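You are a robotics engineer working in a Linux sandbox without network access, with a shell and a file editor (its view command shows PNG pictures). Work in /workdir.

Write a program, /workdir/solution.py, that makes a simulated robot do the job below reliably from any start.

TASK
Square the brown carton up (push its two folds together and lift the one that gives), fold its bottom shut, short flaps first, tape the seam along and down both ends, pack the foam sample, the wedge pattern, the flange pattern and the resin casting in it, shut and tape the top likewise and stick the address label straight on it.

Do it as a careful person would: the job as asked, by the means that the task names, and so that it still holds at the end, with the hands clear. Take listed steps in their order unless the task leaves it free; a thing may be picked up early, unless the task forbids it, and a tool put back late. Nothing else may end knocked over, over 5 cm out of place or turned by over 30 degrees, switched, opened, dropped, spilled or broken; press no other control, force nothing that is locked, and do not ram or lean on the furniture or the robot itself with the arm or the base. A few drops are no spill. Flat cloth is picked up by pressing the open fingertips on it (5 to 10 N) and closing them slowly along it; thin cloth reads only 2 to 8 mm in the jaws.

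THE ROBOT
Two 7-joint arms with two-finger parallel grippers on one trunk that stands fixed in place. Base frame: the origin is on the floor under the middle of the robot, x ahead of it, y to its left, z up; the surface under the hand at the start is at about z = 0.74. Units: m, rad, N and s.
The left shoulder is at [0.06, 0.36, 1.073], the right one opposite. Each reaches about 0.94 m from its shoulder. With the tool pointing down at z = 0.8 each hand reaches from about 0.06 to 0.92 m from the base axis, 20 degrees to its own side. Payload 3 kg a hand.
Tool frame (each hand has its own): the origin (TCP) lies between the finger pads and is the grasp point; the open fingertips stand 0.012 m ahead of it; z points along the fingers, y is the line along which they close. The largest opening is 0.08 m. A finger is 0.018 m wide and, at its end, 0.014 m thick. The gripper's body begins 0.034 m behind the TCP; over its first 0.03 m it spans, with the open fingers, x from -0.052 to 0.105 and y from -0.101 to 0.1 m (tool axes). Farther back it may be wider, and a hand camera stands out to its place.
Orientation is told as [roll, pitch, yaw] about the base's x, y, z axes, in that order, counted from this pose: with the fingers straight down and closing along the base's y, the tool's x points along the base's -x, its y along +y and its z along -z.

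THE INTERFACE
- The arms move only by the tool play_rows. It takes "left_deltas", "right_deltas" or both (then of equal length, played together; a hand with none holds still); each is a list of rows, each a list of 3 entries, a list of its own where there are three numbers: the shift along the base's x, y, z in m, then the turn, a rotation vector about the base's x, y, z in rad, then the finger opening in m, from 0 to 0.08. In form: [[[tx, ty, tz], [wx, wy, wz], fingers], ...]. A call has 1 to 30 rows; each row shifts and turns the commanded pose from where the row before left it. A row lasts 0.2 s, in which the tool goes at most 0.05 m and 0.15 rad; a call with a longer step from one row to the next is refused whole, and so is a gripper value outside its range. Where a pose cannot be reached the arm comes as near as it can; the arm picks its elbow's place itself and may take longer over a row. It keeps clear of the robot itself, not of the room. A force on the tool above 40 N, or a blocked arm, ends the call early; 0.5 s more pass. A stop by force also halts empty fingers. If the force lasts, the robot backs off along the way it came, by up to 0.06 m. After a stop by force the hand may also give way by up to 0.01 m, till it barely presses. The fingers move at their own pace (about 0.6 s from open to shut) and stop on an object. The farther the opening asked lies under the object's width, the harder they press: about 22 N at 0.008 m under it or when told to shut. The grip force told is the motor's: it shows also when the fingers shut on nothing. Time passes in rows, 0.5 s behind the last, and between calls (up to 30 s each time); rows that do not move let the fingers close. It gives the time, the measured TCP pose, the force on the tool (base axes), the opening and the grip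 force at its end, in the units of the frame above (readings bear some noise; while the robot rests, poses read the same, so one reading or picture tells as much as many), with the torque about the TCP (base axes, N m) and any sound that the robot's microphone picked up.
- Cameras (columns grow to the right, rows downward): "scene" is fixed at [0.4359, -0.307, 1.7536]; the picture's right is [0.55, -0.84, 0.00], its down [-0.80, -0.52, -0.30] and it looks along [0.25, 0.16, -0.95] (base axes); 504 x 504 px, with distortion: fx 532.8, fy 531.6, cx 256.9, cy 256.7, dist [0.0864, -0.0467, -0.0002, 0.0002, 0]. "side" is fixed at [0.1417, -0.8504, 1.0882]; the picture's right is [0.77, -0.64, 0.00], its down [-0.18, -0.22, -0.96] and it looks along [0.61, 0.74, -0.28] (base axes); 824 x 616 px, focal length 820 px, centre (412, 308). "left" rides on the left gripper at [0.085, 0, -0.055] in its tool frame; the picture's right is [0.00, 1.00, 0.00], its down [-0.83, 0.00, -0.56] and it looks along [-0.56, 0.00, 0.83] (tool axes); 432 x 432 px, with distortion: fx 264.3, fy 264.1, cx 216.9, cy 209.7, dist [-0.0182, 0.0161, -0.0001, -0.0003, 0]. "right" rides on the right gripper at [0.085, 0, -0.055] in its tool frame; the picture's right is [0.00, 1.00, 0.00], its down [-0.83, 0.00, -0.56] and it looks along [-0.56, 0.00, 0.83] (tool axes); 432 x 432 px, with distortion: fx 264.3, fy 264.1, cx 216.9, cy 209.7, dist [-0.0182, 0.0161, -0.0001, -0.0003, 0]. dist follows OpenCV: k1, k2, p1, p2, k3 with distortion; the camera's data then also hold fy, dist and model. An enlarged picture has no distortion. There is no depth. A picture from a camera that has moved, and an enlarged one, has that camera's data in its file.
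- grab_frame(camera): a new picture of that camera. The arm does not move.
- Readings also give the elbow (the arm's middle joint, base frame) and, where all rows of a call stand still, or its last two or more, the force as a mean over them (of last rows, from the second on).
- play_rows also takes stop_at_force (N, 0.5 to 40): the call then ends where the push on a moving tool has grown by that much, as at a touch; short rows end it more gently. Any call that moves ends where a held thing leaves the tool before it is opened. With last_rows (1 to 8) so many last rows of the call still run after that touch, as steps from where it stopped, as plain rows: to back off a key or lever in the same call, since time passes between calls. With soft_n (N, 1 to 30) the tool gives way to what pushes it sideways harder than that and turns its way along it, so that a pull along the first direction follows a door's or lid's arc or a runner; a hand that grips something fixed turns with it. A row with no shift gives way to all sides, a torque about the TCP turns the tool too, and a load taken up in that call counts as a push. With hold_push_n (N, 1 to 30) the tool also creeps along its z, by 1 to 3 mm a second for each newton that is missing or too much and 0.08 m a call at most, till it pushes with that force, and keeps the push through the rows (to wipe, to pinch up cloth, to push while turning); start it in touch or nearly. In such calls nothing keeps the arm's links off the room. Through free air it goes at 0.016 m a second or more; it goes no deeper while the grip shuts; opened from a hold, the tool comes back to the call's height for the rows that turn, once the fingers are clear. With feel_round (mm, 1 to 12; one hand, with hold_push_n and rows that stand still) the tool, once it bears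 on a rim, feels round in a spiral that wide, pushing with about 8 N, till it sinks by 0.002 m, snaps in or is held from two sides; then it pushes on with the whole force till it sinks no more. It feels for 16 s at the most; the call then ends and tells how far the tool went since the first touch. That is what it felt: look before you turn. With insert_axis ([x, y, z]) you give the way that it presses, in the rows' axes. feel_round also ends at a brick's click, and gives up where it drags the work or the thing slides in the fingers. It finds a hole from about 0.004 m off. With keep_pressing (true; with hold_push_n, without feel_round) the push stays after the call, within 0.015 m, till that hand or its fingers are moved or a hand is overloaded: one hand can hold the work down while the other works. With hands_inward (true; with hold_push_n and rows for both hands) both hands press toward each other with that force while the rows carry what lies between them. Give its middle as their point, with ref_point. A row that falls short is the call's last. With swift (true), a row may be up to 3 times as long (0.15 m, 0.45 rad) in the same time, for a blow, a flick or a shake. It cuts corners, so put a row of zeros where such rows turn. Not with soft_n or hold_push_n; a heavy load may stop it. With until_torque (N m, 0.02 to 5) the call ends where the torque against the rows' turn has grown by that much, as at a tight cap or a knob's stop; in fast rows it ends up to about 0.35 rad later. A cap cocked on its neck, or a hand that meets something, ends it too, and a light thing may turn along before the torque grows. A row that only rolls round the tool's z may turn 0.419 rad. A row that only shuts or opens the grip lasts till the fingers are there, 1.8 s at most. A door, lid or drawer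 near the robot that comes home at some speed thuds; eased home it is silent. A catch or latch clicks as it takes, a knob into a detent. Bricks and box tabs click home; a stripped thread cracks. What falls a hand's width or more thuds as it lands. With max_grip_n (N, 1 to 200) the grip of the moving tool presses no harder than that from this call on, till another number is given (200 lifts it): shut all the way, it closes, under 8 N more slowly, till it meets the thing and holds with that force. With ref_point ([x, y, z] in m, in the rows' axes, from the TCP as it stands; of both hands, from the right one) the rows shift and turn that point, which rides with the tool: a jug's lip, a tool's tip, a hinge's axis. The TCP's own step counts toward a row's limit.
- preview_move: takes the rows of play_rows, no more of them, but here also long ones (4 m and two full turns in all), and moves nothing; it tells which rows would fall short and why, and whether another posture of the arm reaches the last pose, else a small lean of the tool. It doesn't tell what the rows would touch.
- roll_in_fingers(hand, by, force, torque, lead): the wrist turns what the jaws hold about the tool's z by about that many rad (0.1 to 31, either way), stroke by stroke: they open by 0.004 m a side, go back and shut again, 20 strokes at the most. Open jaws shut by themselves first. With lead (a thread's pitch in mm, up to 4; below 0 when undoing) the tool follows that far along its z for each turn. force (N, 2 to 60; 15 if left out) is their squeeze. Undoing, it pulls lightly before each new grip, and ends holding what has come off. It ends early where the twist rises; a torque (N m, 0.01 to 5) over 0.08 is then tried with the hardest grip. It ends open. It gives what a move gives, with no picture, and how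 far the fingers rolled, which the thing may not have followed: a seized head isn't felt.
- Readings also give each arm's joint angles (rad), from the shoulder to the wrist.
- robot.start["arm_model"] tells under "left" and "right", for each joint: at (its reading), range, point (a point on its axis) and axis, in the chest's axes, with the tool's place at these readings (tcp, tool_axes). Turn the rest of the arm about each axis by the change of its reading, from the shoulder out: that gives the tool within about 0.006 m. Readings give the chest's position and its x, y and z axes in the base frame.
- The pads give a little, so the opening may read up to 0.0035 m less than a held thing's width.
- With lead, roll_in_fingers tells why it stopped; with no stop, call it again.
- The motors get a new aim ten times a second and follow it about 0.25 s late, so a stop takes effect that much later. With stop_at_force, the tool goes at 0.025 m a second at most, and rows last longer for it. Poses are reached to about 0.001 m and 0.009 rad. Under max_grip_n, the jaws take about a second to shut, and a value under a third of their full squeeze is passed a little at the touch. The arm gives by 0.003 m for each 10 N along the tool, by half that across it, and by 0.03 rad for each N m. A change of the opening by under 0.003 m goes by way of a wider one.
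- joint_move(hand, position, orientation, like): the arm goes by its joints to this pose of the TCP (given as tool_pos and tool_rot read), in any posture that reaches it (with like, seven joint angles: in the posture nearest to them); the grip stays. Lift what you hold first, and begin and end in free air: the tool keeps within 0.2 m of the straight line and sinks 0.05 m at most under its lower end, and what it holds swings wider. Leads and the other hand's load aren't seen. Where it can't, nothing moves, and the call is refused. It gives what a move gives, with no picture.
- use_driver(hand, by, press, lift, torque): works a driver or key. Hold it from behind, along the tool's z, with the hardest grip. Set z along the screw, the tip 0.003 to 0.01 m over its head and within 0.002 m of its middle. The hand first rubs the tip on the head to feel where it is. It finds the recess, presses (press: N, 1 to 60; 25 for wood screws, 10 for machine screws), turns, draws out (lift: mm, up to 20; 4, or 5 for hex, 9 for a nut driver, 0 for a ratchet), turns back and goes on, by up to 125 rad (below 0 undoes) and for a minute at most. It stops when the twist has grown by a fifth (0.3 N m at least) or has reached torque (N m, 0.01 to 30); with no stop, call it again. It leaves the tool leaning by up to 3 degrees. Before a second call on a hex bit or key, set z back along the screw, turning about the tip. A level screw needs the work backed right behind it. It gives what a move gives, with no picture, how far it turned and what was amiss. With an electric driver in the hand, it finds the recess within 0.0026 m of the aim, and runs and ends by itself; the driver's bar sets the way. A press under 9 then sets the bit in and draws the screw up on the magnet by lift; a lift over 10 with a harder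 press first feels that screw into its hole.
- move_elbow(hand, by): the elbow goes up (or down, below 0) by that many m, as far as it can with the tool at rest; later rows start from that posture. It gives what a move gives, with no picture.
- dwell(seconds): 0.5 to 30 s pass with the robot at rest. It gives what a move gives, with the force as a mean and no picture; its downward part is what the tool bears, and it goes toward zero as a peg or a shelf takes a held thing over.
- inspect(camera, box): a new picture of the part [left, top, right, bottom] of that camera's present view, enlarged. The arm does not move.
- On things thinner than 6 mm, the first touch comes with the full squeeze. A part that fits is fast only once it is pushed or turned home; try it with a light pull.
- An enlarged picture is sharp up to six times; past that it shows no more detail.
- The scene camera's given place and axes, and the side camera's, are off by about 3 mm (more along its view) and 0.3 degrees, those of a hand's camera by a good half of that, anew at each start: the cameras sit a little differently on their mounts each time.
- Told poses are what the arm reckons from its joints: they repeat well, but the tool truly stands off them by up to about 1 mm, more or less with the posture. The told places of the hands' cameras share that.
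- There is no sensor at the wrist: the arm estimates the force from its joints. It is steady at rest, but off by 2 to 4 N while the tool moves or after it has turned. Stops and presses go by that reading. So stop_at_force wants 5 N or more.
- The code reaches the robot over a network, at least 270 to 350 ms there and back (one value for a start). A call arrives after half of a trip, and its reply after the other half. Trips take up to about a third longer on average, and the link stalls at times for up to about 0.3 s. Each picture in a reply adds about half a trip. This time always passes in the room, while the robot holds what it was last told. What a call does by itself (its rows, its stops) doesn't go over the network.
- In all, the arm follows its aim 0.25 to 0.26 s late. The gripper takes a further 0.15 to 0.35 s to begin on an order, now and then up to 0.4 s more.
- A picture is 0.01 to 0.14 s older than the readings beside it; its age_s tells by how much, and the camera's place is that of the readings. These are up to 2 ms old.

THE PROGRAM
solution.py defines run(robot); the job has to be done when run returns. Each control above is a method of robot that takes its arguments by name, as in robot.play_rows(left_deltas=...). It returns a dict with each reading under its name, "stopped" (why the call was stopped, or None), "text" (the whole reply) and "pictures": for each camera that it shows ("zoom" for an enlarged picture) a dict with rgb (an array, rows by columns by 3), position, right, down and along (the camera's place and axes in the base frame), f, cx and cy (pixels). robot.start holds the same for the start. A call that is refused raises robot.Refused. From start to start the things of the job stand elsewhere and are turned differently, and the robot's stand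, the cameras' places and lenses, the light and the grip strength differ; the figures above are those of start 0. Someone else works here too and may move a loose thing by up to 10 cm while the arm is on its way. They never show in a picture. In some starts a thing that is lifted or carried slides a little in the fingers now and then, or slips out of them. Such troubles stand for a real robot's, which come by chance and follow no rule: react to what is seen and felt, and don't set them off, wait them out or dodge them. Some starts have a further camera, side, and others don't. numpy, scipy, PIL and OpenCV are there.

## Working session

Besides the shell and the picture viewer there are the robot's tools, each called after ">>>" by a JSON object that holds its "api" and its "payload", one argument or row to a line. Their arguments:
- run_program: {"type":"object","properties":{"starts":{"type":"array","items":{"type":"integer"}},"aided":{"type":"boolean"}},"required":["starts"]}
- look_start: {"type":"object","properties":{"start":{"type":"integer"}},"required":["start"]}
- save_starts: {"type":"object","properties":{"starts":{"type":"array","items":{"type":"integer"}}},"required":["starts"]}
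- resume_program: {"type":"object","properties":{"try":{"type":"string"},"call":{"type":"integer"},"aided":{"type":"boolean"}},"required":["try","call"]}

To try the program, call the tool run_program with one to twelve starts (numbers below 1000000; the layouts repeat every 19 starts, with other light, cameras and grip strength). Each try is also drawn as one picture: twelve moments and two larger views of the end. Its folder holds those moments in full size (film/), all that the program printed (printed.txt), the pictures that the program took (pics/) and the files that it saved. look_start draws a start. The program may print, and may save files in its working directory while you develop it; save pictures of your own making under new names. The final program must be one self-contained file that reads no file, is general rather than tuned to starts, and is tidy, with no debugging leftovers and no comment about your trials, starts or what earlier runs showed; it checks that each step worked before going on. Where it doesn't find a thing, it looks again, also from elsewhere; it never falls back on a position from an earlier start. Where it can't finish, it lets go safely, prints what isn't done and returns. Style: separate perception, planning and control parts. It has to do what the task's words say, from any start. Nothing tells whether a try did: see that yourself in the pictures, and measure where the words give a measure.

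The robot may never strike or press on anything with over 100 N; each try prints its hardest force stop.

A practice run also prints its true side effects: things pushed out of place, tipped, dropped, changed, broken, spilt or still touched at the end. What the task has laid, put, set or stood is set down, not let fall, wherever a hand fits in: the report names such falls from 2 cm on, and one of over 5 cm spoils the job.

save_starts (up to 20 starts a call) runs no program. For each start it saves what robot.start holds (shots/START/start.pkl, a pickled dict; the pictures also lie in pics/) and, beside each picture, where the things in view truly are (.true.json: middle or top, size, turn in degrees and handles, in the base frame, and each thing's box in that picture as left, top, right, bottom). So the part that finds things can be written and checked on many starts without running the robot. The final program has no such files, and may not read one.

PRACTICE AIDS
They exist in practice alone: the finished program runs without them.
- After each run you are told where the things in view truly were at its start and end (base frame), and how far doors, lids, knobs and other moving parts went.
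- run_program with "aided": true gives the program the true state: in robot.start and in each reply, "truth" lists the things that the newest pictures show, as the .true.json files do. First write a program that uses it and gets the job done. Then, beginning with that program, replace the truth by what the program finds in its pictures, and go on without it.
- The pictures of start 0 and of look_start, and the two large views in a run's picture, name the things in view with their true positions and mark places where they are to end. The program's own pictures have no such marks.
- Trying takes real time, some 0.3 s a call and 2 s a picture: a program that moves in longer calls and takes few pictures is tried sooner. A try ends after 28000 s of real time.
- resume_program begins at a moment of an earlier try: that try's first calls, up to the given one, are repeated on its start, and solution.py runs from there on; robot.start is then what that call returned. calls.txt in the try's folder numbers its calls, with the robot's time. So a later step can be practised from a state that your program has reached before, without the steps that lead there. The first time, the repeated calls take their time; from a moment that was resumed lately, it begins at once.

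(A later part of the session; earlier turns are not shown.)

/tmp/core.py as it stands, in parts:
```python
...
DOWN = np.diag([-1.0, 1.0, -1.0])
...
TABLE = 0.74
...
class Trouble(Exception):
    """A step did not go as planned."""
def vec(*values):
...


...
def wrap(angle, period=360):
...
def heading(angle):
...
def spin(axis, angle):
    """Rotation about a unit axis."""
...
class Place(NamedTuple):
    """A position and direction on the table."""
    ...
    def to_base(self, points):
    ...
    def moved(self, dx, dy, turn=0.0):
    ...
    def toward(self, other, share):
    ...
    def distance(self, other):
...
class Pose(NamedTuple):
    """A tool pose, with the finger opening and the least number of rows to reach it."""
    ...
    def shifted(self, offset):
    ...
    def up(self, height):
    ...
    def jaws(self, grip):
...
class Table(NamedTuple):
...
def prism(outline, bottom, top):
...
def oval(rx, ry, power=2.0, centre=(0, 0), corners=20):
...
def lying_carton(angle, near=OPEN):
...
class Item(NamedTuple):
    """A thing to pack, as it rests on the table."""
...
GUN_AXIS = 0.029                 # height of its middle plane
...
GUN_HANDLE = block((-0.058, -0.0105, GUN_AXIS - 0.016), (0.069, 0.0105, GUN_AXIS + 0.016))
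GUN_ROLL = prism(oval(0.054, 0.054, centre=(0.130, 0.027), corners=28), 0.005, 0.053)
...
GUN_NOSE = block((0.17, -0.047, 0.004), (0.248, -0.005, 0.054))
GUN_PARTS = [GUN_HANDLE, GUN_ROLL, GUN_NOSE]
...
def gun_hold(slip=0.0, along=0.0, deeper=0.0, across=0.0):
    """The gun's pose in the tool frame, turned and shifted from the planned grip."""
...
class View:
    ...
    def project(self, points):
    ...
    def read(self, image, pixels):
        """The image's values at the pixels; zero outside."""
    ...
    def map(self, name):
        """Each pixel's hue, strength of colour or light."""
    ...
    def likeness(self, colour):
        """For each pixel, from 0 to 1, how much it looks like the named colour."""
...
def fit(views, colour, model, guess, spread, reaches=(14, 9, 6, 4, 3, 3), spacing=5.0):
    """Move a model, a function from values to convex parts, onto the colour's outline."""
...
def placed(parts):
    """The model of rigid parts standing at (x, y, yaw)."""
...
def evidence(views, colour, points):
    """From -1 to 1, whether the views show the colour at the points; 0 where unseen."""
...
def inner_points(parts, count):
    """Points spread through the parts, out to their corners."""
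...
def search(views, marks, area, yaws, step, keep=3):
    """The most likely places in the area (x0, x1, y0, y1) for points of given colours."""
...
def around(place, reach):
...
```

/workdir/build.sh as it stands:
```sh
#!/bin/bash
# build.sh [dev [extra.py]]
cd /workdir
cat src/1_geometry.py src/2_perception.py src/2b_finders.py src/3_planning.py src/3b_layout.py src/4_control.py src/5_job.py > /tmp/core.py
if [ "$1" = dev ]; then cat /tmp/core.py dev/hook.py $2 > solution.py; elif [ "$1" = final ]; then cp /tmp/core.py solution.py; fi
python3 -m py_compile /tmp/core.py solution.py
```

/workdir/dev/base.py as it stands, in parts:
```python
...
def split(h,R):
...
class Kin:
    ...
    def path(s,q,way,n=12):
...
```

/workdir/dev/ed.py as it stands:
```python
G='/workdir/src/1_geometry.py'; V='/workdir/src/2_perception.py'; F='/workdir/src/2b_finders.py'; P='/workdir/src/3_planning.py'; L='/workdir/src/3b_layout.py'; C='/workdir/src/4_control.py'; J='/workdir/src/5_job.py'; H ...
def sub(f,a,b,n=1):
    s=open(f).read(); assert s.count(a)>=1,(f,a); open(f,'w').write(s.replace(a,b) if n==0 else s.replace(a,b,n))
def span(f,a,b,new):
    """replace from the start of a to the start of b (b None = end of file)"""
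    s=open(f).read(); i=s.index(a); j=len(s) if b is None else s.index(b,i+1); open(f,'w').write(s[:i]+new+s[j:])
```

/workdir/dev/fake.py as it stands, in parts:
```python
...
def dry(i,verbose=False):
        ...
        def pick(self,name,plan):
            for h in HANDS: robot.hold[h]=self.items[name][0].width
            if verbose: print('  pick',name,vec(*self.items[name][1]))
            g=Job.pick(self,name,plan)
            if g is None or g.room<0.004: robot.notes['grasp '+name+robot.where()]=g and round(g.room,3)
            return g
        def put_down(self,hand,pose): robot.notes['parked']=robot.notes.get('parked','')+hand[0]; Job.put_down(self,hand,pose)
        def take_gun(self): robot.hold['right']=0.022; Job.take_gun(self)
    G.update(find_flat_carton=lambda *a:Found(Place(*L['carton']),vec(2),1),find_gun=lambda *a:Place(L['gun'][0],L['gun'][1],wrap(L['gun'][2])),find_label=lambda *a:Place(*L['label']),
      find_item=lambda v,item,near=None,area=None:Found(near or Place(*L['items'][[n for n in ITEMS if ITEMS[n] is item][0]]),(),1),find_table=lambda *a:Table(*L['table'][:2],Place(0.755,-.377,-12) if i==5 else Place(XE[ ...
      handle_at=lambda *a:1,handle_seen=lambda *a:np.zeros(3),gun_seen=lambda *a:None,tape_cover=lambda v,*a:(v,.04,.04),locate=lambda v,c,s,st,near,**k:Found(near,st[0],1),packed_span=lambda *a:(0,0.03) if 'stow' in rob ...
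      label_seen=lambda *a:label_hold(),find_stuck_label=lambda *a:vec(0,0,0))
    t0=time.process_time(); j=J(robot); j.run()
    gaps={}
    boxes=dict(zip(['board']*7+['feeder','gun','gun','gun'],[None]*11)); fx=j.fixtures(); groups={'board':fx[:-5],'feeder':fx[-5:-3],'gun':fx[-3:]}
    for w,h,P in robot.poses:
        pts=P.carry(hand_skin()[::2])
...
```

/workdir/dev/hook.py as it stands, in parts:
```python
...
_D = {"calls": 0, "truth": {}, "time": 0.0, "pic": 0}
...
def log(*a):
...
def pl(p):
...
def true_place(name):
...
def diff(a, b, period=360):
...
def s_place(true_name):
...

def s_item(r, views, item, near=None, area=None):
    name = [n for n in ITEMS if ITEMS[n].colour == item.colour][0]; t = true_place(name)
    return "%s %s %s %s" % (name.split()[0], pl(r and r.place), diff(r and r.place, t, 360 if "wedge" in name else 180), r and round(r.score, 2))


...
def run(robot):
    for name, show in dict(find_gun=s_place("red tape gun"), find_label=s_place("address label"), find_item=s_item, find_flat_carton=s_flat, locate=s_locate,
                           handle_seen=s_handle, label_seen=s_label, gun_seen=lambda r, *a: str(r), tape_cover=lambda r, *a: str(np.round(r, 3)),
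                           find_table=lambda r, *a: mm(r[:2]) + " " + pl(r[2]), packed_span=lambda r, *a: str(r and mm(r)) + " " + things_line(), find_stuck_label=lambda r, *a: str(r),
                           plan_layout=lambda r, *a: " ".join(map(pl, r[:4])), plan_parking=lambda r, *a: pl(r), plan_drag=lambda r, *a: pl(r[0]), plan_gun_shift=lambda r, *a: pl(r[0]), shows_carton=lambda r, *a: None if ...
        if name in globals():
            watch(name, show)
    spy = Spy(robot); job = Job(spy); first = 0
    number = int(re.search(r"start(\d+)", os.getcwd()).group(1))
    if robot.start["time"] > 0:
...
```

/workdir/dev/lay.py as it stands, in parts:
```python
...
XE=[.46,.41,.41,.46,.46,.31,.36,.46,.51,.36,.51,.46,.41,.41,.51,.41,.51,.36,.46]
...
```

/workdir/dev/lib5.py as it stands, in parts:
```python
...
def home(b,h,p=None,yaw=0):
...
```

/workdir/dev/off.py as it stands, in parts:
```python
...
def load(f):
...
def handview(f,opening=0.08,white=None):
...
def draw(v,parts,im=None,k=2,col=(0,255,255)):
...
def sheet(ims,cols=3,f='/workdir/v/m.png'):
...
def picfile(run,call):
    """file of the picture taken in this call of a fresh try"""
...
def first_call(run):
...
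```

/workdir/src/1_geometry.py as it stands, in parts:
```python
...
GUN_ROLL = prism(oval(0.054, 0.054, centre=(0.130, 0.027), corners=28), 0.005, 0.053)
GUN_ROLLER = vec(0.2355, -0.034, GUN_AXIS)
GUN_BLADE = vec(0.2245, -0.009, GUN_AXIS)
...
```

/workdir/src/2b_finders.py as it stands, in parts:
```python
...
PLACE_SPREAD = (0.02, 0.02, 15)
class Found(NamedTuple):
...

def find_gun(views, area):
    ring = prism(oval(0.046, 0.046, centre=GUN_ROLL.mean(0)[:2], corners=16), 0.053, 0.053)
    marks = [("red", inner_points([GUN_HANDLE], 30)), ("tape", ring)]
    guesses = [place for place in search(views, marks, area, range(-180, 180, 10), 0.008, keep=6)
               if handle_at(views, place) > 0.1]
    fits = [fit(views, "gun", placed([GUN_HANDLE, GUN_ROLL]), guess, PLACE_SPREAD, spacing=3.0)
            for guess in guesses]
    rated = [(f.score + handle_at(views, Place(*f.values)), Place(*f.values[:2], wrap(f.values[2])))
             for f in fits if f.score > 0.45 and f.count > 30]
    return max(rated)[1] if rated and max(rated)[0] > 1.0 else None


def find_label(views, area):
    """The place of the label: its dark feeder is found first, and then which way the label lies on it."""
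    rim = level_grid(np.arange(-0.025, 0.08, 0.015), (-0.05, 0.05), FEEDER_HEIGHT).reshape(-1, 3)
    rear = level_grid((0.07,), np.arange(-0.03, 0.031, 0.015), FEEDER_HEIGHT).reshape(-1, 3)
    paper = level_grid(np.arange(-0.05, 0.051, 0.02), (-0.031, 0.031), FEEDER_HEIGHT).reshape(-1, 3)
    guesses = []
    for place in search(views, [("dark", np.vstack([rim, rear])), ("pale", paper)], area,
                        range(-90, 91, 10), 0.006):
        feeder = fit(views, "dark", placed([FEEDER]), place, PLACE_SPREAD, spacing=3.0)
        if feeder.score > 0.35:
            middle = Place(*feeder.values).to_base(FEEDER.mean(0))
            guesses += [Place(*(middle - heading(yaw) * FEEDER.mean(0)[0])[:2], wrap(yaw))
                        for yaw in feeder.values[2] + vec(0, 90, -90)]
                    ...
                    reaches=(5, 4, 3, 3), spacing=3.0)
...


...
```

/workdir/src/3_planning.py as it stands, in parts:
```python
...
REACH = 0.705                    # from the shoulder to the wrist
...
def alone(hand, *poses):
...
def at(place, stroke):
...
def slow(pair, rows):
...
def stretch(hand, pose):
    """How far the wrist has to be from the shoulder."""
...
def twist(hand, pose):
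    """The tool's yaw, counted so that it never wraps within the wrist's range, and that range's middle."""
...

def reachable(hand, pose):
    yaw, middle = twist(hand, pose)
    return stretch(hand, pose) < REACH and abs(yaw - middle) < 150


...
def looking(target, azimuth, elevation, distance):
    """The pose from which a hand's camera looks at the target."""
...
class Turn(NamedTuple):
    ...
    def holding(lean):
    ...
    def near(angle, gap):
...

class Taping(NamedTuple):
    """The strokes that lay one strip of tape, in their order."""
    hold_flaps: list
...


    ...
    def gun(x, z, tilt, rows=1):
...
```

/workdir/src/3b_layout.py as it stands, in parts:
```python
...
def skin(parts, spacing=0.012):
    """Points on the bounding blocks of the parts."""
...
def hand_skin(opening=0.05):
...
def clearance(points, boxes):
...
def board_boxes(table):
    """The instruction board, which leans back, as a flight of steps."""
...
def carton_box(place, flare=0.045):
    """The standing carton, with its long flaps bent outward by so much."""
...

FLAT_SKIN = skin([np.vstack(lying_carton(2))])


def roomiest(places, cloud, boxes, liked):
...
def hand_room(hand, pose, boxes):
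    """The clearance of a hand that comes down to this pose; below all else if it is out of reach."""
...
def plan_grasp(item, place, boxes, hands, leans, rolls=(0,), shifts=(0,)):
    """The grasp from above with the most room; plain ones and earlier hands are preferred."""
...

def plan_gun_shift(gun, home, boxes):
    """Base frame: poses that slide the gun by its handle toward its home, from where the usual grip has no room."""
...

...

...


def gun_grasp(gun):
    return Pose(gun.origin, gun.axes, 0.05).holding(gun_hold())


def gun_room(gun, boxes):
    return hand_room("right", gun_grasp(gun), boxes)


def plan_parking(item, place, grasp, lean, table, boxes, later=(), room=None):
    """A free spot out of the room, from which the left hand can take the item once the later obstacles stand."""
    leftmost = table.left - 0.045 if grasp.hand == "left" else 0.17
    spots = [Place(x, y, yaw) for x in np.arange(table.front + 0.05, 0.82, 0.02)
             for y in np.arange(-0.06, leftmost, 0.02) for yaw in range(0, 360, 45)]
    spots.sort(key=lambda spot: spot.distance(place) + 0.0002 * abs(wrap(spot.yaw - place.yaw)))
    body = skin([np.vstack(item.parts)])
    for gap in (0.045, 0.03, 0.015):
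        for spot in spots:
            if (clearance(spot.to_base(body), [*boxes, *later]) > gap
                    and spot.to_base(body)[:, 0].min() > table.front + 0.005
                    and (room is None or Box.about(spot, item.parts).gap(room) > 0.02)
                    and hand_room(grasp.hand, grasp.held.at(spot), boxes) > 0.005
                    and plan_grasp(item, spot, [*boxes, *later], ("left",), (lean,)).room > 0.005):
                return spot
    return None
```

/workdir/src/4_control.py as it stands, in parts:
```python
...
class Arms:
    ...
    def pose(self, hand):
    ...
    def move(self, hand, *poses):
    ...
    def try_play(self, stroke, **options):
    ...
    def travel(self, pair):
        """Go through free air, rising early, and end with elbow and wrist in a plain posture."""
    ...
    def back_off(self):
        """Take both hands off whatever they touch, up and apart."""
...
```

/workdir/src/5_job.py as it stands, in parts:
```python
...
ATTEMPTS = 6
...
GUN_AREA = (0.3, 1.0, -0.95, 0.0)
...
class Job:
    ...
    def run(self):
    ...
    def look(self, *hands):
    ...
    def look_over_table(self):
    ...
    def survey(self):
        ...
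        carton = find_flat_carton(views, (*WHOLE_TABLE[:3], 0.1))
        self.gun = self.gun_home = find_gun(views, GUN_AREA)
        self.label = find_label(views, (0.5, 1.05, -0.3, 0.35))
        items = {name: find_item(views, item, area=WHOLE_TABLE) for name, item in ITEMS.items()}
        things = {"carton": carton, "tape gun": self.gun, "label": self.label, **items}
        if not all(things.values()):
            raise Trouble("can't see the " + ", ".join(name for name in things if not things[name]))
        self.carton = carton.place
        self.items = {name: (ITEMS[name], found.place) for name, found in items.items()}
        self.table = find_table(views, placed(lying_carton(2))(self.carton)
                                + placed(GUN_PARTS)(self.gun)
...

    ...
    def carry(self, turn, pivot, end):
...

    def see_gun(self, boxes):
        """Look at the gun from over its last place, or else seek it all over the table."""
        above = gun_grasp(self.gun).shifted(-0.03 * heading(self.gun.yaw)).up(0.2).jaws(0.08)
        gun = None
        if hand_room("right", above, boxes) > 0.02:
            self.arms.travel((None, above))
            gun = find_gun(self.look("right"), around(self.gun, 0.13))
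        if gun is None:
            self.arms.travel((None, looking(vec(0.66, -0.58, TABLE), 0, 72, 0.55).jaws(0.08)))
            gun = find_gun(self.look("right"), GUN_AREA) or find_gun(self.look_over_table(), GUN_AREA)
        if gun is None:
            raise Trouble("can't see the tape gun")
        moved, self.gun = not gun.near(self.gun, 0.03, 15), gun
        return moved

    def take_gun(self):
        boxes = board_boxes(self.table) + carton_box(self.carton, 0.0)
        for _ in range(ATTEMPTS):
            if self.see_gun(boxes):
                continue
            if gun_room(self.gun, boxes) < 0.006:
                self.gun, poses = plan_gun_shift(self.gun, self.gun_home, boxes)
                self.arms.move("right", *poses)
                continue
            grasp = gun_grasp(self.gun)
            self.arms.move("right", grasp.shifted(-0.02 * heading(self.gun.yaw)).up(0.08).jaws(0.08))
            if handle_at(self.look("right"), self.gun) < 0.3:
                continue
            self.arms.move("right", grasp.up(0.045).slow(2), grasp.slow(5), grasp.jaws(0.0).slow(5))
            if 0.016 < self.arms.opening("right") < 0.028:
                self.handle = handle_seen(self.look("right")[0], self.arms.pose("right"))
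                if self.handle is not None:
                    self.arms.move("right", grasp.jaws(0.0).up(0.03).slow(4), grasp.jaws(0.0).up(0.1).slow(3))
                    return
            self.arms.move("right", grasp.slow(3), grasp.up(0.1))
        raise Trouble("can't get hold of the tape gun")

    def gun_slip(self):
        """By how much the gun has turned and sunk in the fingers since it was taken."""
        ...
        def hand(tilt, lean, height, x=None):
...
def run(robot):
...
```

```bash
cd /workdir; grep -n "FIND_GUN" runs/045_start9/log.txt | tail -12 | cut -c1-80 | head -8; cat > /tmp/a.py <<'E'
exec(open('/workdir/dev/off.py').read())
r='045_start9'
ims=[]
for c in (107,396,398,401):
    try: v=handview(picfile(r,c))
    except Exception as e: print(e); continue
    ims.append(draw(v,None,k=1))
    ims.append((np.dstack([v.likeness('gun'),v.likeness('tape'),v.likeness('red')])*255).astype(np.uint8))
    if c==107:
        g=Place(0.388,-0.554,37); ring = prism(oval(0.046, 0.046, centre=GUN_ROLL.mean(0)[:2], corners=16), 0.053, 0.053)[:16]
        px=v.project(g.to_base(ring)); print(v.read(v.map('hue'),px),v.read(v.map('strength'),px),v.read(v.map('light'),px))
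sheet(ims[::2]+ims[1::2],4)
E
python3 /tmp/a.py; sed -n '385,398p' runs/045_start9/log.txt | cut -c1-110
```

```text
123:[115 298] FIND_GUN 438,-640,75.7 d1.3,0.8,-0.3 cpu0.1
169:[160 425] FIND_GUN 505,-690,9.6 d1.8,-1.2,-0.4 cpu0.1
369:[373 957] FIND_GUN 505,-691,9.7 d1.0,-0.5,-0.3 cpu0.1
392:[398 1018] FIND_GUN None - cpu0.1
394:[400 1022] FIND_GUN None - cpu0.7
397:[406 1029] FIND_GUN None - cpu1.7
416:[426 1070] FIND_GUN None - cpu0.1
418:[428 1073] FIND_GUN None - cpu0.8
[19.532 18.259 15.19  17.814 23.052 23.596 22.328 22.347 17.944  8.146  1.184  0.253  4.752  9.576 14.288 17.442] [0.252 0.251 0.236 0.252 0.291 0.315 0.321 0.32  0.243 0.166 0.133 0.133 0.146 0.186 0.203 0.238] [0.925 0.953 0.968 0.952 0.899 0.862 0.848 0.854 0.92  1.012 1.079 1.075 1.021 0.968 0.928 0.913]
[391 1002]   let_go/back_off 4  r563,-678,900 F1,-1,-1 w28 q-0.6,0.4,0.0,2.0,-0.0,0.7,-0.7
[392 1005]   let_go/back_off 12  l453,121,1257 F-3,-2,-1 w80 q1.1,-0.2,-0.5,1.7,0.1,1.8,0.6
[393 1008]   let_go/back_off 12  r564,-678,1070 F0,1,-1 w28 q-0.6,0.1,0.0,1.9,-0.0,1.1,-0.7
[394 1012]   tape/taped/see_shut_carton/see_carton/travel 13  l501,57,1101 F-1,-1,0 w80 q1.1,-0.1,-0.5,2.1,-0.
[396 1012] SEE tape/taped/see_shut_carton 569,-122,-107.4 stage 1 [] score 0.84 d-1.8,-0.2,-0.4 h50 a90 [87. 8
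[396 1012] TAPE_COVER [0. 0. 0.] cpu0.0
[397 1018]   tape/take_gun/see_gun/travel 14  r534,-685,970 F-0,1,-0 w80 q-0.6,0.2,-0.0,2.1,0.0,0.9,-0.8
[398 1018] FIND_GUN None - cpu0.1
[399 1022]   tape/take_gun/see_gun/travel 8  r556,-582,1186 F0,1,2 w80 q-0.4,0.1,0.1,1.6,-0.1,1.7,-0.4
[400 1022] FIND_GUN None - cpu0.7
[401 1026]   tape/take_gun/see_gun/look_over_table/travel 10  l463,120,1169 F-2,-3,-1 w80 q1.0,-0.2,-0.5,1.9,0
[404 1029]   tape/take_gun/see_gun/look_over_table/travel 6  l661,120,1169 F-4,-2,0 w80 q0.7,0.6,-0.6,1.0,0.4,
[406 1029] FIND_GUN None - cpu1.7
[406 1029] TROUBLE can't see the tape gun
```

View /workdir/v/m.png

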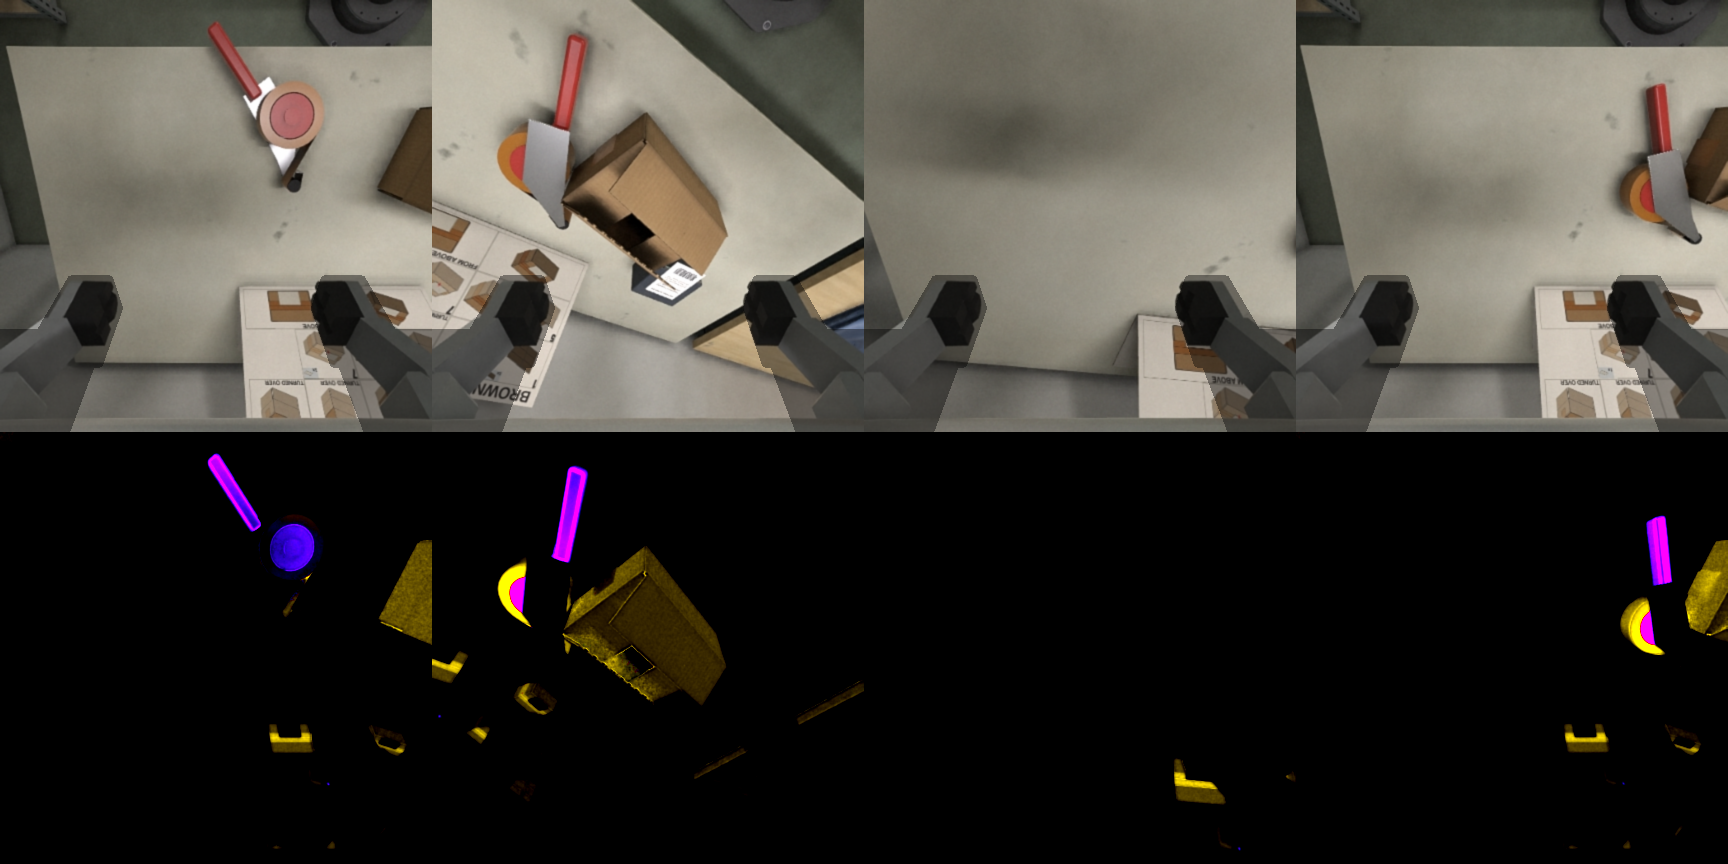

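```bash
cd /workdir; cat > /tmp/e.py <<'E'
exec(open('/workdir/dev/ed.py').read())
sub(G,'''GUN_ROLLER = vec(''','''GUN_HUB = prism(oval(0.036, 0.036, centre=(0.130, 0.027), corners=24), 0.052, 0.053)
GUN_ROLLER = vec(''')
span(F,'def find_gun(','def find_label','''def find_gun(views, area, sides=(1,)):
    """The gun, known by its red handle and hub.  Its state is 1, or -1 where it lies with its plate up."""
    finds = []
    for side in sides:
        hub = GUN_HUB if side > 0 else GUN_HUB[GUN_HUB[:, 1] > 0.035] * (1, -1, 1)
        marks = [("red", inner_points([GUN_HANDLE], 30)), ("red", inner_points([hub], 24))]
        for guess in search(views, marks, area, range(-180, 180, 8), 0.008, keep=4):
            best = fit(views, "red", placed([GUN_HANDLE, hub]), guess, PLACE_SPREAD, spacing=3.0)
            place = Place(*best.values[:2], wrap(best.values[2]))
            signs = [evidence(views, colour, place.to_base(points)).mean() for colour, points in marks]
            if best.score > 0.5 and best.count > 30 and min(signs) > 0.25:
                finds.append(Found(place, side, best.score + min(signs)))
    return max(finds, key=lambda found: found.score, default=None)


''')
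E
cp src/2b_finders.py /tmp/old_finders.py; python3 /tmp/e.py; ./build.sh; cat > /tmp/a.py <<'E'
exec(open('/workdir/dev/off.py').read())
import os
for d in sorted(glob.glob('/workdir/runs/04[345]*')):
    r=os.path.basename(d)
    L=open(d+'/log.txt').read().split('\n')
    if first_call(r)>0: continue
    for i,l in enumerate(L):
        if 'FIND_GUN' not in l: continue
        w=l.split(); c=int(w[0][1:])
        if c>430: continue
        many=c==6 or 'look_over' in L[i-1]
        vs=[handview(picfile(r,k)) for k in ((c-4,c-3,c-1,c) if many else (c,))]
        t=time.process_time(); f=find_gun(vs,GUN_AREA,(1,-1)); t=time.process_time()-t
        if w[3]!='None':
            x,y,a=map(float,w[3].split(','))
            if w[4][0]=='d': e=list(map(float,w[4][1:].split(','))); x-=e[0]; y-=e[1]; a-=e[2]
        else: x=y=a=0
        print(r[1:3]+r[9:],c,w[4],'|',f and 'd%.1f,%.1f,%.1f s%d %.2f'%(f.place.x*1000-x,f.place.y*1000-y,wrap(f.place.yaw-a),f.state,f.score),'%.1f'%t)
E
python3 /tmp/a.py | paste - - | column -t -s $'\t'
```

```text
bash: column: command not found
```

```bash
cd /workdir; python3 /tmp/a.py > /tmp/o.txt 2>&1; paste - - < /tmp/o.txt
```

```text
430 6 d0.5,0.4,-0.5 | d-0.7,1.3,-0.4 s1 1.92 4.6	430 94 d1.7,0.1,-0.4 | d2.2,0.1,-0.4 s1 1.91 3.4
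430 132 d1.9,0.4,-0.6 | d2.6,0.7,-0.6 s1 1.94 4.1	431 6 d1.5,0.6,-0.0 | d0.8,0.3,0.5 s1 1.82 3.7
431 69 d1.1,0.6,-0.1 | d0.7,0.1,0.0 s1 1.92 3.1	431 107 d0.5,1.3,-0.5 | d-0.6,1.5,-0.2 s1 1.86 3.5
4312 6 - | d0.1,0.3,0.3 s1 1.85 3.8	433 6 - | d0.1,0.3,0.3 s1 1.87 3.8
433 107 d2.1,1.9,0.1 | d2.8,1.9,0.1 s1 1.92 3.4	433 127 d0.8,2.8,-0.9 | d1.2,2.8,-1.1 s1 1.73 3.6
435 6 - | d0.4,0.1,0.0 s1 1.80 3.4	438 6 - | d-0.7,1.3,-0.0 s1 1.81 3.7
438 87 d2.5,1.8,-0.5 | d1.6,1.5,-0.3 s1 1.88 3.3	438 124 d1.9,2.1,-0.1 | d1.4,2.1,0.3 s1 1.87 4.0
441 6 d1.6,0.6,0.0 | d0.9,0.3,0.5 s1 1.83 3.8	441 70 d0.7,0.5,-0.1 | d-0.1,-0.0,0.1 s1 1.93 3.3
441 134 - | None 3.5	441 136 - | None 1.5
441 138 - | None 3.3	441 140 - | None 1.5
441 142 - | None 3.3	441 144 - | None 1.6
4412 6 - | d0.3,0.2,0.3 s1 1.83 4.2	4412 90 d0.1,2.7,-0.3 | d1.3,2.2,-0.1 s1 1.91 4.7
4412 125 d-0.5,2.8,0.3 | d1.1,2.0,0.6 s1 1.77 4.2	4412 157 d-0.0,2.2,-0.3 | d1.1,2.2,-0.2 s1 1.91 4.1
4415 6 d-0.3,-2.4,-0.7 | d-1.1,-2.4,-0.6 s1 1.92 3.9	443 6 - | d0.1,0.3,0.2 s1 1.87 3.9
443 92 d2.1,1.9,0.1 | d2.0,1.8,0.1 s1 1.92 3.5	443 221 d2.7,1.8,-0.0 | d1.6,1.5,0.1 s1 1.95 3.7
445 6 - | d0.2,0.2,0.2 s1 1.78 3.9	445 77 d0.9,-0.7,0.4 | d1.6,-0.3,0.6 s1 1.89 3.3
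445 109 d1.4,-1.1,-0.3 | d2.5,-1.2,-0.2 s1 1.91 3.2	445 126 - | d707.6,-604.3,118.2 s1 1.31 3.5
4510 6 - | d-0.1,0.8,0.5 s1 1.78 4.0	4510 71 d4.0,-0.8,-0.2 | d2.9,-0.7,-0.2 s1 1.88 4.2
4510 115 d3.4,-0.4,-0.2 | d3.5,-0.8,-0.2 s1 1.89 4.4	4513 6 - | d0.0,0.5,-0.1 s1 1.80 4.1
4515 6 d-0.3,-2.4,-0.7 | d-1.2,-2.5,-0.4 s1 1.91 4.1	452 6 d-0.4,1.2,-0.2 | d-1.3,1.8,0.2 s1 1.88 4.3
452 97 d0.4,1.2,-0.1 | d1.6,1.7,0.0 s1 1.90 3.3	452 139 d10.6,2.4,179.8 | d1.7,1.8,-0.1 s1 1.94 3.2
452 141 d1.3,0.4,-0.3 | d1.2,0.7,-0.6 s1 1.96 1.6	452 143 d1.5,0.9,-0.4 | d1.3,0.8,-0.2 s1 1.94 3.4
454 6 d0.9,1.7,-0.6 | d0.9,2.1,-0.4 s1 1.81 4.2	454 68 d0.9,0.8,-0.3 | d0.4,0.4,-0.4 s1 1.96 3.5
454 113 d1.1,1.4,0.0 | d0.4,1.6,0.2 s1 1.91 3.5	455 6 - | d0.3,0.1,0.1 s1 1.81 4.2
455 70 d0.9,-0.9,0.4 | d1.0,-0.6,0.8 s1 1.87 3.4	456 6 d0.4,-3.6,-0.2 | d0.9,-2.7,0.3 s1 1.87 4.1
459 6 - | d-0.1,0.6,0.2 s1 1.77 4.5	459 82 d1.3,-1.4,-0.1 | d1.2,-1.8,0.3 s1 1.87 3.6
459 105 - | None 3.6	459 107 d11.6,6.4,178.6 | d2.1,0.3,-0.8 s1 1.45 1.8
459 109 d12.0,6.5,178.6 | d2.6,-0.8,-0.9 s1 1.46 1.9	459 113 d-0.8,1.9,0.1 | None 4.9
459 115 d1.3,0.8,-0.3 | d1.4,-0.0,-0.0 s1 1.92 3.3	459 160 d1.8,-1.2,-0.4 | d1.2,-1.4,-0.1 s1 1.91 3.4
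459 373 d1.0,-0.5,-0.3 | d0.5,-0.0,-0.1 s1 1.88 3.2	459 398 - | None 3.1
459 400 - | d482.6,-322.6,16.2 s-1 1.22 1.5	459 406 - | d482.4,-319.3,14.7 s-1 0.99 4.0
459 426 - | None 3.2	459 428 - | d483.0,-322.5,16.2 s-1 1.18 1.7
```

```bash
cd /workdir; cat > /tmp/e.py <<'E'
exec(open('/workdir/dev/ed.py').read())
span(L,'def plan_gun_shift(','def plan_parking(','''def gun_grasp(gun):
    return Pose(gun.origin, gun.axes, 0.05).holding(gun_hold())


def gun_room(gun, boxes):
    return hand_room("right", gun_grasp(gun), boxes)


def hoisting_room(gun, boxes, turns=(180, 0)):
    """The clearance for hoisting the gun, with the hand at the best of these turns."""
    def room(pose):
        return clearance(pose.carry(hand_skin()), boxes) if reachable("right", pose) else -1.0

    return max(min(map(room, gun_hoist(gun, turn)[::4])) for turn in turns)


def plan_gun_shift(gun, home, boxes, room):
    """Base frame: poses that slide the gun by its handle toward its home, to where room(place, boxes) is enough."""
    handle = Item("red", [GUN_HANDLE], 0.0, 0.045)
    grasp = plan_grasp(handle, gun, boxes, ("right",), (0, 18, -18, 34, -34), (0, 12, -12, 22, -22), (0, 1, -1))
    ends = [gun.moved(dx, dy, turn) for dx in (-0.08, -0.04, 0, 0.04) for dy in (-0.08, -0.04, 0, 0.04)
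            for turn in (0, 20, -20, 40, -40)]

    def worth(end):
        return (min(room(end, boxes), hand_room("right", grasp.held.at(end), boxes),
                    clearance(end.to_base(GUN_SKIN), boxes), 0.02)
                - 0.03 * end.distance(home) - 0.00005 * abs(wrap(end.yaw - home.yaw)))

    end, start = max(ends, key=worth), grasp.pose.at(gun)
    return end, [start.up(0.15), start.up(0.04), start.slow(5), start.jaws(0.0).slow(5),
                 *[grasp.held.at(gun.toward(end, share)).jaws(0.0) for share in np.linspace(0.1, 1, 10)],
                 grasp.held.at(end).slow(4), grasp.held.at(end).up(0.15).slow(5)]


def plan_gun_flip(gun, home, table, boxes):
    """Base frame: poses that hoist the gun and lay it down on its other side, and where it then lies."""
    turn = 180 if hoisting_room(gun, boxes, (180,)) >= 0.006 else 0
    ends = [Place(*(vec(x, y, 0) - 0.1 * heading(yaw))[:2], yaw) for x in table.front + vec(0.1, 0.15, 0.2, 0.25)
            for y in (-0.48, -0.54, -0.6) for yaw in range(-90, 136, 30)]

    def worth(end):
        body = end.to_base(GUN_SKIN)
        return (min(hoisting_room(end, boxes, (180 - turn,)), gun_room(end, boxes), clearance(body, boxes),
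                    body[:, 0].min() - table.front, 0.02) - 0.00005 * abs(wrap(end.yaw - home.yaw)))

    end = max(ends, key=worth)
    up, down = gun_hoist(gun, turn), gun_hoist(end, 180 - turn)[::-1]
    start = up[0].jaws(0.05)
    return end, [start.up(0.2), start.up(0.04), start.slow(5), up[0].slow(5), *up[1:],
                 down[0].slow(15), down[0].slow(3), down[1].slow(3), *down[2:],
                 down[-1].slow(2), down[-1].jaws(0.05).slow(4), down[-1].jaws(0.05).up(0.2).slow(6)]


''')
sub(L,'''FLAT_SKIN = skin([np.vstack(lying_carton(2))])
''','''FLAT_SKIN = skin([np.vstack(lying_carton(2))])
GUN_SKIN = skin(GUN_PARTS + [GUN_ROLL * (1, -1, 1)], 0.02)       # on either side
''')
sub(P,'''class Taping(''','''def gun_hoist(gun, turn):
    """Base frame: held by its handle's end, the gun swings up about its nose till it hangs from the fingers."""
    nose = vec(GUN_NOSE[:, 0].max(), 0, GUN_NOSE[:, 2].min())
    arc = [Pose(nose + spin(Y, angle) @ (vec(-0.04, 0, GUN_AXIS) - nose), spin(Z, turn) @ DOWN, 0.0).at(gun)
           for angle in range(0, 91, 3)]
    return arc + [arc[-1].up(0.01), arc[-1].up(0.025)]


class Taping(''')
sub(L,"gun_hoist(gun, turn)[::4]","gun_hoist(gun, turn)[::8]")
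sub(J,'''        self.gun = self.gun_home = find_gun(views, GUN_AREA)
''','''        gun = find_gun(views, GUN_AREA)
''')
sub(J,'"tape gun": self.gun,','"tape gun": gun,')
sub(J,'''        self.carton = carton.place
        self.items''','''        self.carton = carton.place
        self.gun = self.gun_home = gun.place
        self.items''')
span(J,'    def see_gun(self, boxes):','            grasp = gun_grasp(self.gun)\n','''    def see_gun(self, boxes):
        """Look at the gun from over its last place, or else seek it all over the table."""
        above = gun_grasp(self.gun).shifted(-0.03 * heading(self.gun.yaw)).up(0.2).jaws(0.08)
        found, sides = None, (1, -1)
        if hand_room("right", above, boxes) > 0.02:
            self.arms.travel((None, above))
            found = find_gun(self.look("right"), around(self.gun, 0.13), sides)
        if found is None:
            self.arms.travel((None, looking(vec(0.62, -0.56, TABLE), 0, 72, 0.55).jaws(0.08)))
            found = find_gun(self.look("right"), GUN_AREA, sides) or find_gun(self.look_over_table(), GUN_AREA, sides)
        if found is None:
            raise Trouble("can't see the tape gun")
        return found

    def ready_gun(self):
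        """See to it that the gun lies right side up, with room for the hand."""
        boxes = board_boxes(self.table) + carton_box(self.carton, 0.0)
        for _ in range(2 * ATTEMPTS):
            found = self.see_gun(boxes)
            expected, self.gun = found.place.near(self.gun, 0.03, 15), found.place
            room = gun_room if found.state > 0 else hoisting_room
            if not expected:
                continue
            if room(self.gun, boxes) < 0.006:
                self.gun, poses = plan_gun_shift(self.gun, self.gun_home, boxes, room)
            elif found.state < 0:
                self.gun, poses = plan_gun_flip(self.gun, self.gun_home, self.table, boxes)
            else:
                return
            if not self.arms.try_play(alone("right", *poses)):
                self.arms.move("right", self.arms.aim["right"].jaws(0.06).slow(4))
                self.arms.back_off()
        raise Trouble("can't get at the tape gun")

    def take_gun(self):
        for _ in range(ATTEMPTS):
            self.ready_gun()
''')
sub(H,'''def s_item(''','''def s_gun(r, *a, **k):
    return "%s %s %s" % (pl(r and r.place), diff(r and r.place, true_place("red tape gun")), r and "side %d %.2f" % (r.state, r.score))


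def s_item(''')
sub(H,'find_gun=s_place("red tape gun")','find_gun=s_gun, plan_gun_flip=lambda r, *a: pl(r[0])')
E
python3 /tmp/e.py; sed -i "s/find_gun=lambda \*a:Place(L\['gun'\]\[0\],L\['gun'\]\[1\],wrap(L\['gun'\]\[2\]))/find_gun=lambda *a:Found(Place(L['gun'][0],L['gun'][1],wrap(L['gun'][2])),1,1)/" dev/fake.py; ./build.sh; sed -n '/def take_gun/,/def gun_slip/p' src/5_job.py
cat > /tmp/a.py <<'E'
exec(open('/workdir/dev/off.py').read())
LAY=pickle.load(open('/workdir/dev/layouts.pkl','rb'))
for i in (5,9,0,8):
    T=Table(XE[i],0.35,Place(0.755,-.377,-12) if i==5 else Place(XE[i]+0.46,-0.3,0)); home=Place(LAY[i]['gun'][0],LAY[i]['gun'][1],wrap(LAY[i]['gun'][2]))
    boxes=board_boxes(T)+carton_box(Place(0.57,-0.122,-107),0)
    for g in (Place(0.483,-0.322,16),home,Place(0.6,-0.45,150),Place(0.6,-0.4,-60)):
        t=time.process_time(); r=hoisting_room(g,boxes)
        if r<0.006: e,_=plan_gun_shift(g,home,boxes,hoisting_room); print(i,vec(*g),'room %.3f'%r,'shift',vec(*e),'%.3f'%hoisting_room(e,boxes),'%.1f'%(time.process_time()-t)); continue
        e,p=plan_gun_flip(g,home,T,boxes); print(i,vec(*g),'room %.3f'%r,vec(*e),'%.3f %.3f'%(hoisting_room(e,boxes),gun_room(e,boxes)),'%.1f'%(time.process_time()-t))
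E
python3 /tmp/a.py
```

```text
    def take_gun(self):
        for _ in range(ATTEMPTS):
            self.ready_gun()
            grasp = gun_grasp(self.gun)
            self.arms.move("right", grasp.shifted(-0.02 * heading(self.gun.yaw)).up(0.08).jaws(0.08))
            if handle_at(self.look("right"), self.gun) < 0.3:
                continue
            self.arms.move("right", grasp.up(0.045).slow(2), grasp.slow(5), grasp.jaws(0.0).slow(5))
            if 0.016 < self.arms.opening("right") < 0.028:
                self.handle = handle_seen(self.look("right")[0], self.arms.pose("right"))
                if self.handle is not None:
                    self.arms.move("right", grasp.jaws(0.0).up(0.03).slow(4), grasp.jaws(0.0).up(0.1).slow(3))
                    return
            self.arms.move("right", grasp.slow(3), grasp.up(0.1))
        raise Trouble("can't get hold of the tape gun")

    def gun_slip(self):
5 [ 0.483 -0.322 16.   ] room 0.007 [ 0.41 -0.48  0.  ] 0.159 0.154 1.0
5 [ 0.535 -0.736  2.984] room -1.000 shift [ 0.495 -0.736 22.984] 0.099 1.1
5 [  0.6   -0.45 150.  ] room 0.056 [ 0.41 -0.48  0.  ] 0.159 0.154 0.9
5 [  0.6  -0.4 -60. ] room 0.046 [ 0.41 -0.48  0.  ] 0.159 0.154 0.9
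9 [ 0.483 -0.322 16.   ] room 0.007 [ 0.46 -0.48  0.  ] 0.158 0.140 0.9
9 [ 0.5   -0.667 10.463] room 0.184 [  0.473  -0.43  -30.   ] 0.096 0.118 0.8
9 [  0.6   -0.45 150.  ] room 0.098 [ 0.46 -0.48  0.  ] 0.158 0.140 0.9
9 [  0.6  -0.4 -60. ] room 0.046 [ 0.46 -0.48  0.  ] 0.158 0.140 0.9
0 [ 0.483 -0.322 16.   ] room 0.007 [ 0.573 -0.53  30.   ] 0.165 0.147 0.9
0 [  0.649  -0.609 -11.249] room -1.000 shift [  0.649  -0.609 -11.249] -1.000 1.2
0 [  0.6   -0.45 150.  ] room 0.098 [ 0.573 -0.53  30.   ] 0.165 0.147 0.9
0 [  0.6  -0.4 -60. ] room 0.046 [ 0.573 -0.53  30.   ] 0.165 0.147 0.9
8 [ 0.483 -0.322 16.   ] room 0.007 [ 0.61  -0.567 60.   ] 0.163 0.193 0.8
8 [ 0.701 -0.668 16.73 ] room -1.000 shift [ 0.661 -0.668 56.73 ] 0.215 1.0
8 [  0.6   -0.45 150.  ] room 0.098 [ 0.61  -0.567 60.   ] 0.163 0.193 0.8
8 [  0.6  -0.4 -60. ] room 0.046 [ 0.61  -0.567 60.   ] 0.163 0.193 0.8
```

```bash
cd /workdir; cat > /tmp/e.py <<'E'
exec(open('/workdir/dev/ed.py').read())
sub(L,'''        return clearance(pose.carry(hand_skin()), boxes) if reachable("right", pose) else -1.0
''','''        spare = REACH + 0.006 - stretch("right", pose)
        return min(clearance(pose.carry(hand_skin()), boxes), spare) if wrist_allows("right", pose) else -1.0
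''')
sub(L,'"""The clearance for hoisting the gun, with the hand at the best of these turns."""','"""The clearance and spare reach for hoisting the gun, with the hand at the best of these turns."""')
sub(P,'''def reachable(hand, pose):
    yaw, middle = twist(hand, pose)
    return stretch(hand, pose) < REACH and abs(yaw - middle) < 150
''','''def wrist_allows(hand, pose):
    yaw, middle = twist(hand, pose)
    return abs(yaw - middle) < 150


def reachable(hand, pose):
    return stretch(hand, pose) < REACH and wrist_allows(hand, pose)
''')
E
python3 /tmp/e.py; cat > /tmp/x.py <<'E'
ATTEMPTS = 4
SUBST = False
def main(job, n):
    if n in (9, 2):
        take = job.take_gun; done = []
        def take_gun():
            if not done:
                done.append(1)
                boxes = board_boxes(job.table) + carton_box(job.carton, 0.0)
                job.ready_gun()
                if hoisting_room(job.gun, boxes) < 0.006:
                    job.gun, poses = plan_gun_shift(job.gun, job.gun_home, boxes, hoisting_room); job.arms.move("right", *poses); job.ready_gun()
                job.gun, poses = plan_gun_flip(job.gun, job.gun_home, job.table, boxes)
                for k in range(0, len(poses), 15):
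                    job.arms.move("right", *poses[k:k + 15]); job.arms.robot.grab_frame(camera="scene")
                log("FLIPPED", _D["truth"]["red tape gun"])
            take()
        job.take_gun = take_gun
    job.run()
E
./build.sh dev /tmp/x.py; python3 /tmp/a.py | grep shift
```

```text
5 [ 0.535 -0.736  2.984] room -0.056 shift [ 0.495 -0.736 22.984] 0.034 1.3
0 [  0.649  -0.609 -11.249] room -0.133 shift [  0.569  -0.569 -51.249] -0.028 1.6
8 [ 0.701 -0.668 16.73 ] room -0.154 shift [ 0.661 -0.628 56.73 ] 0.020 1.3
```

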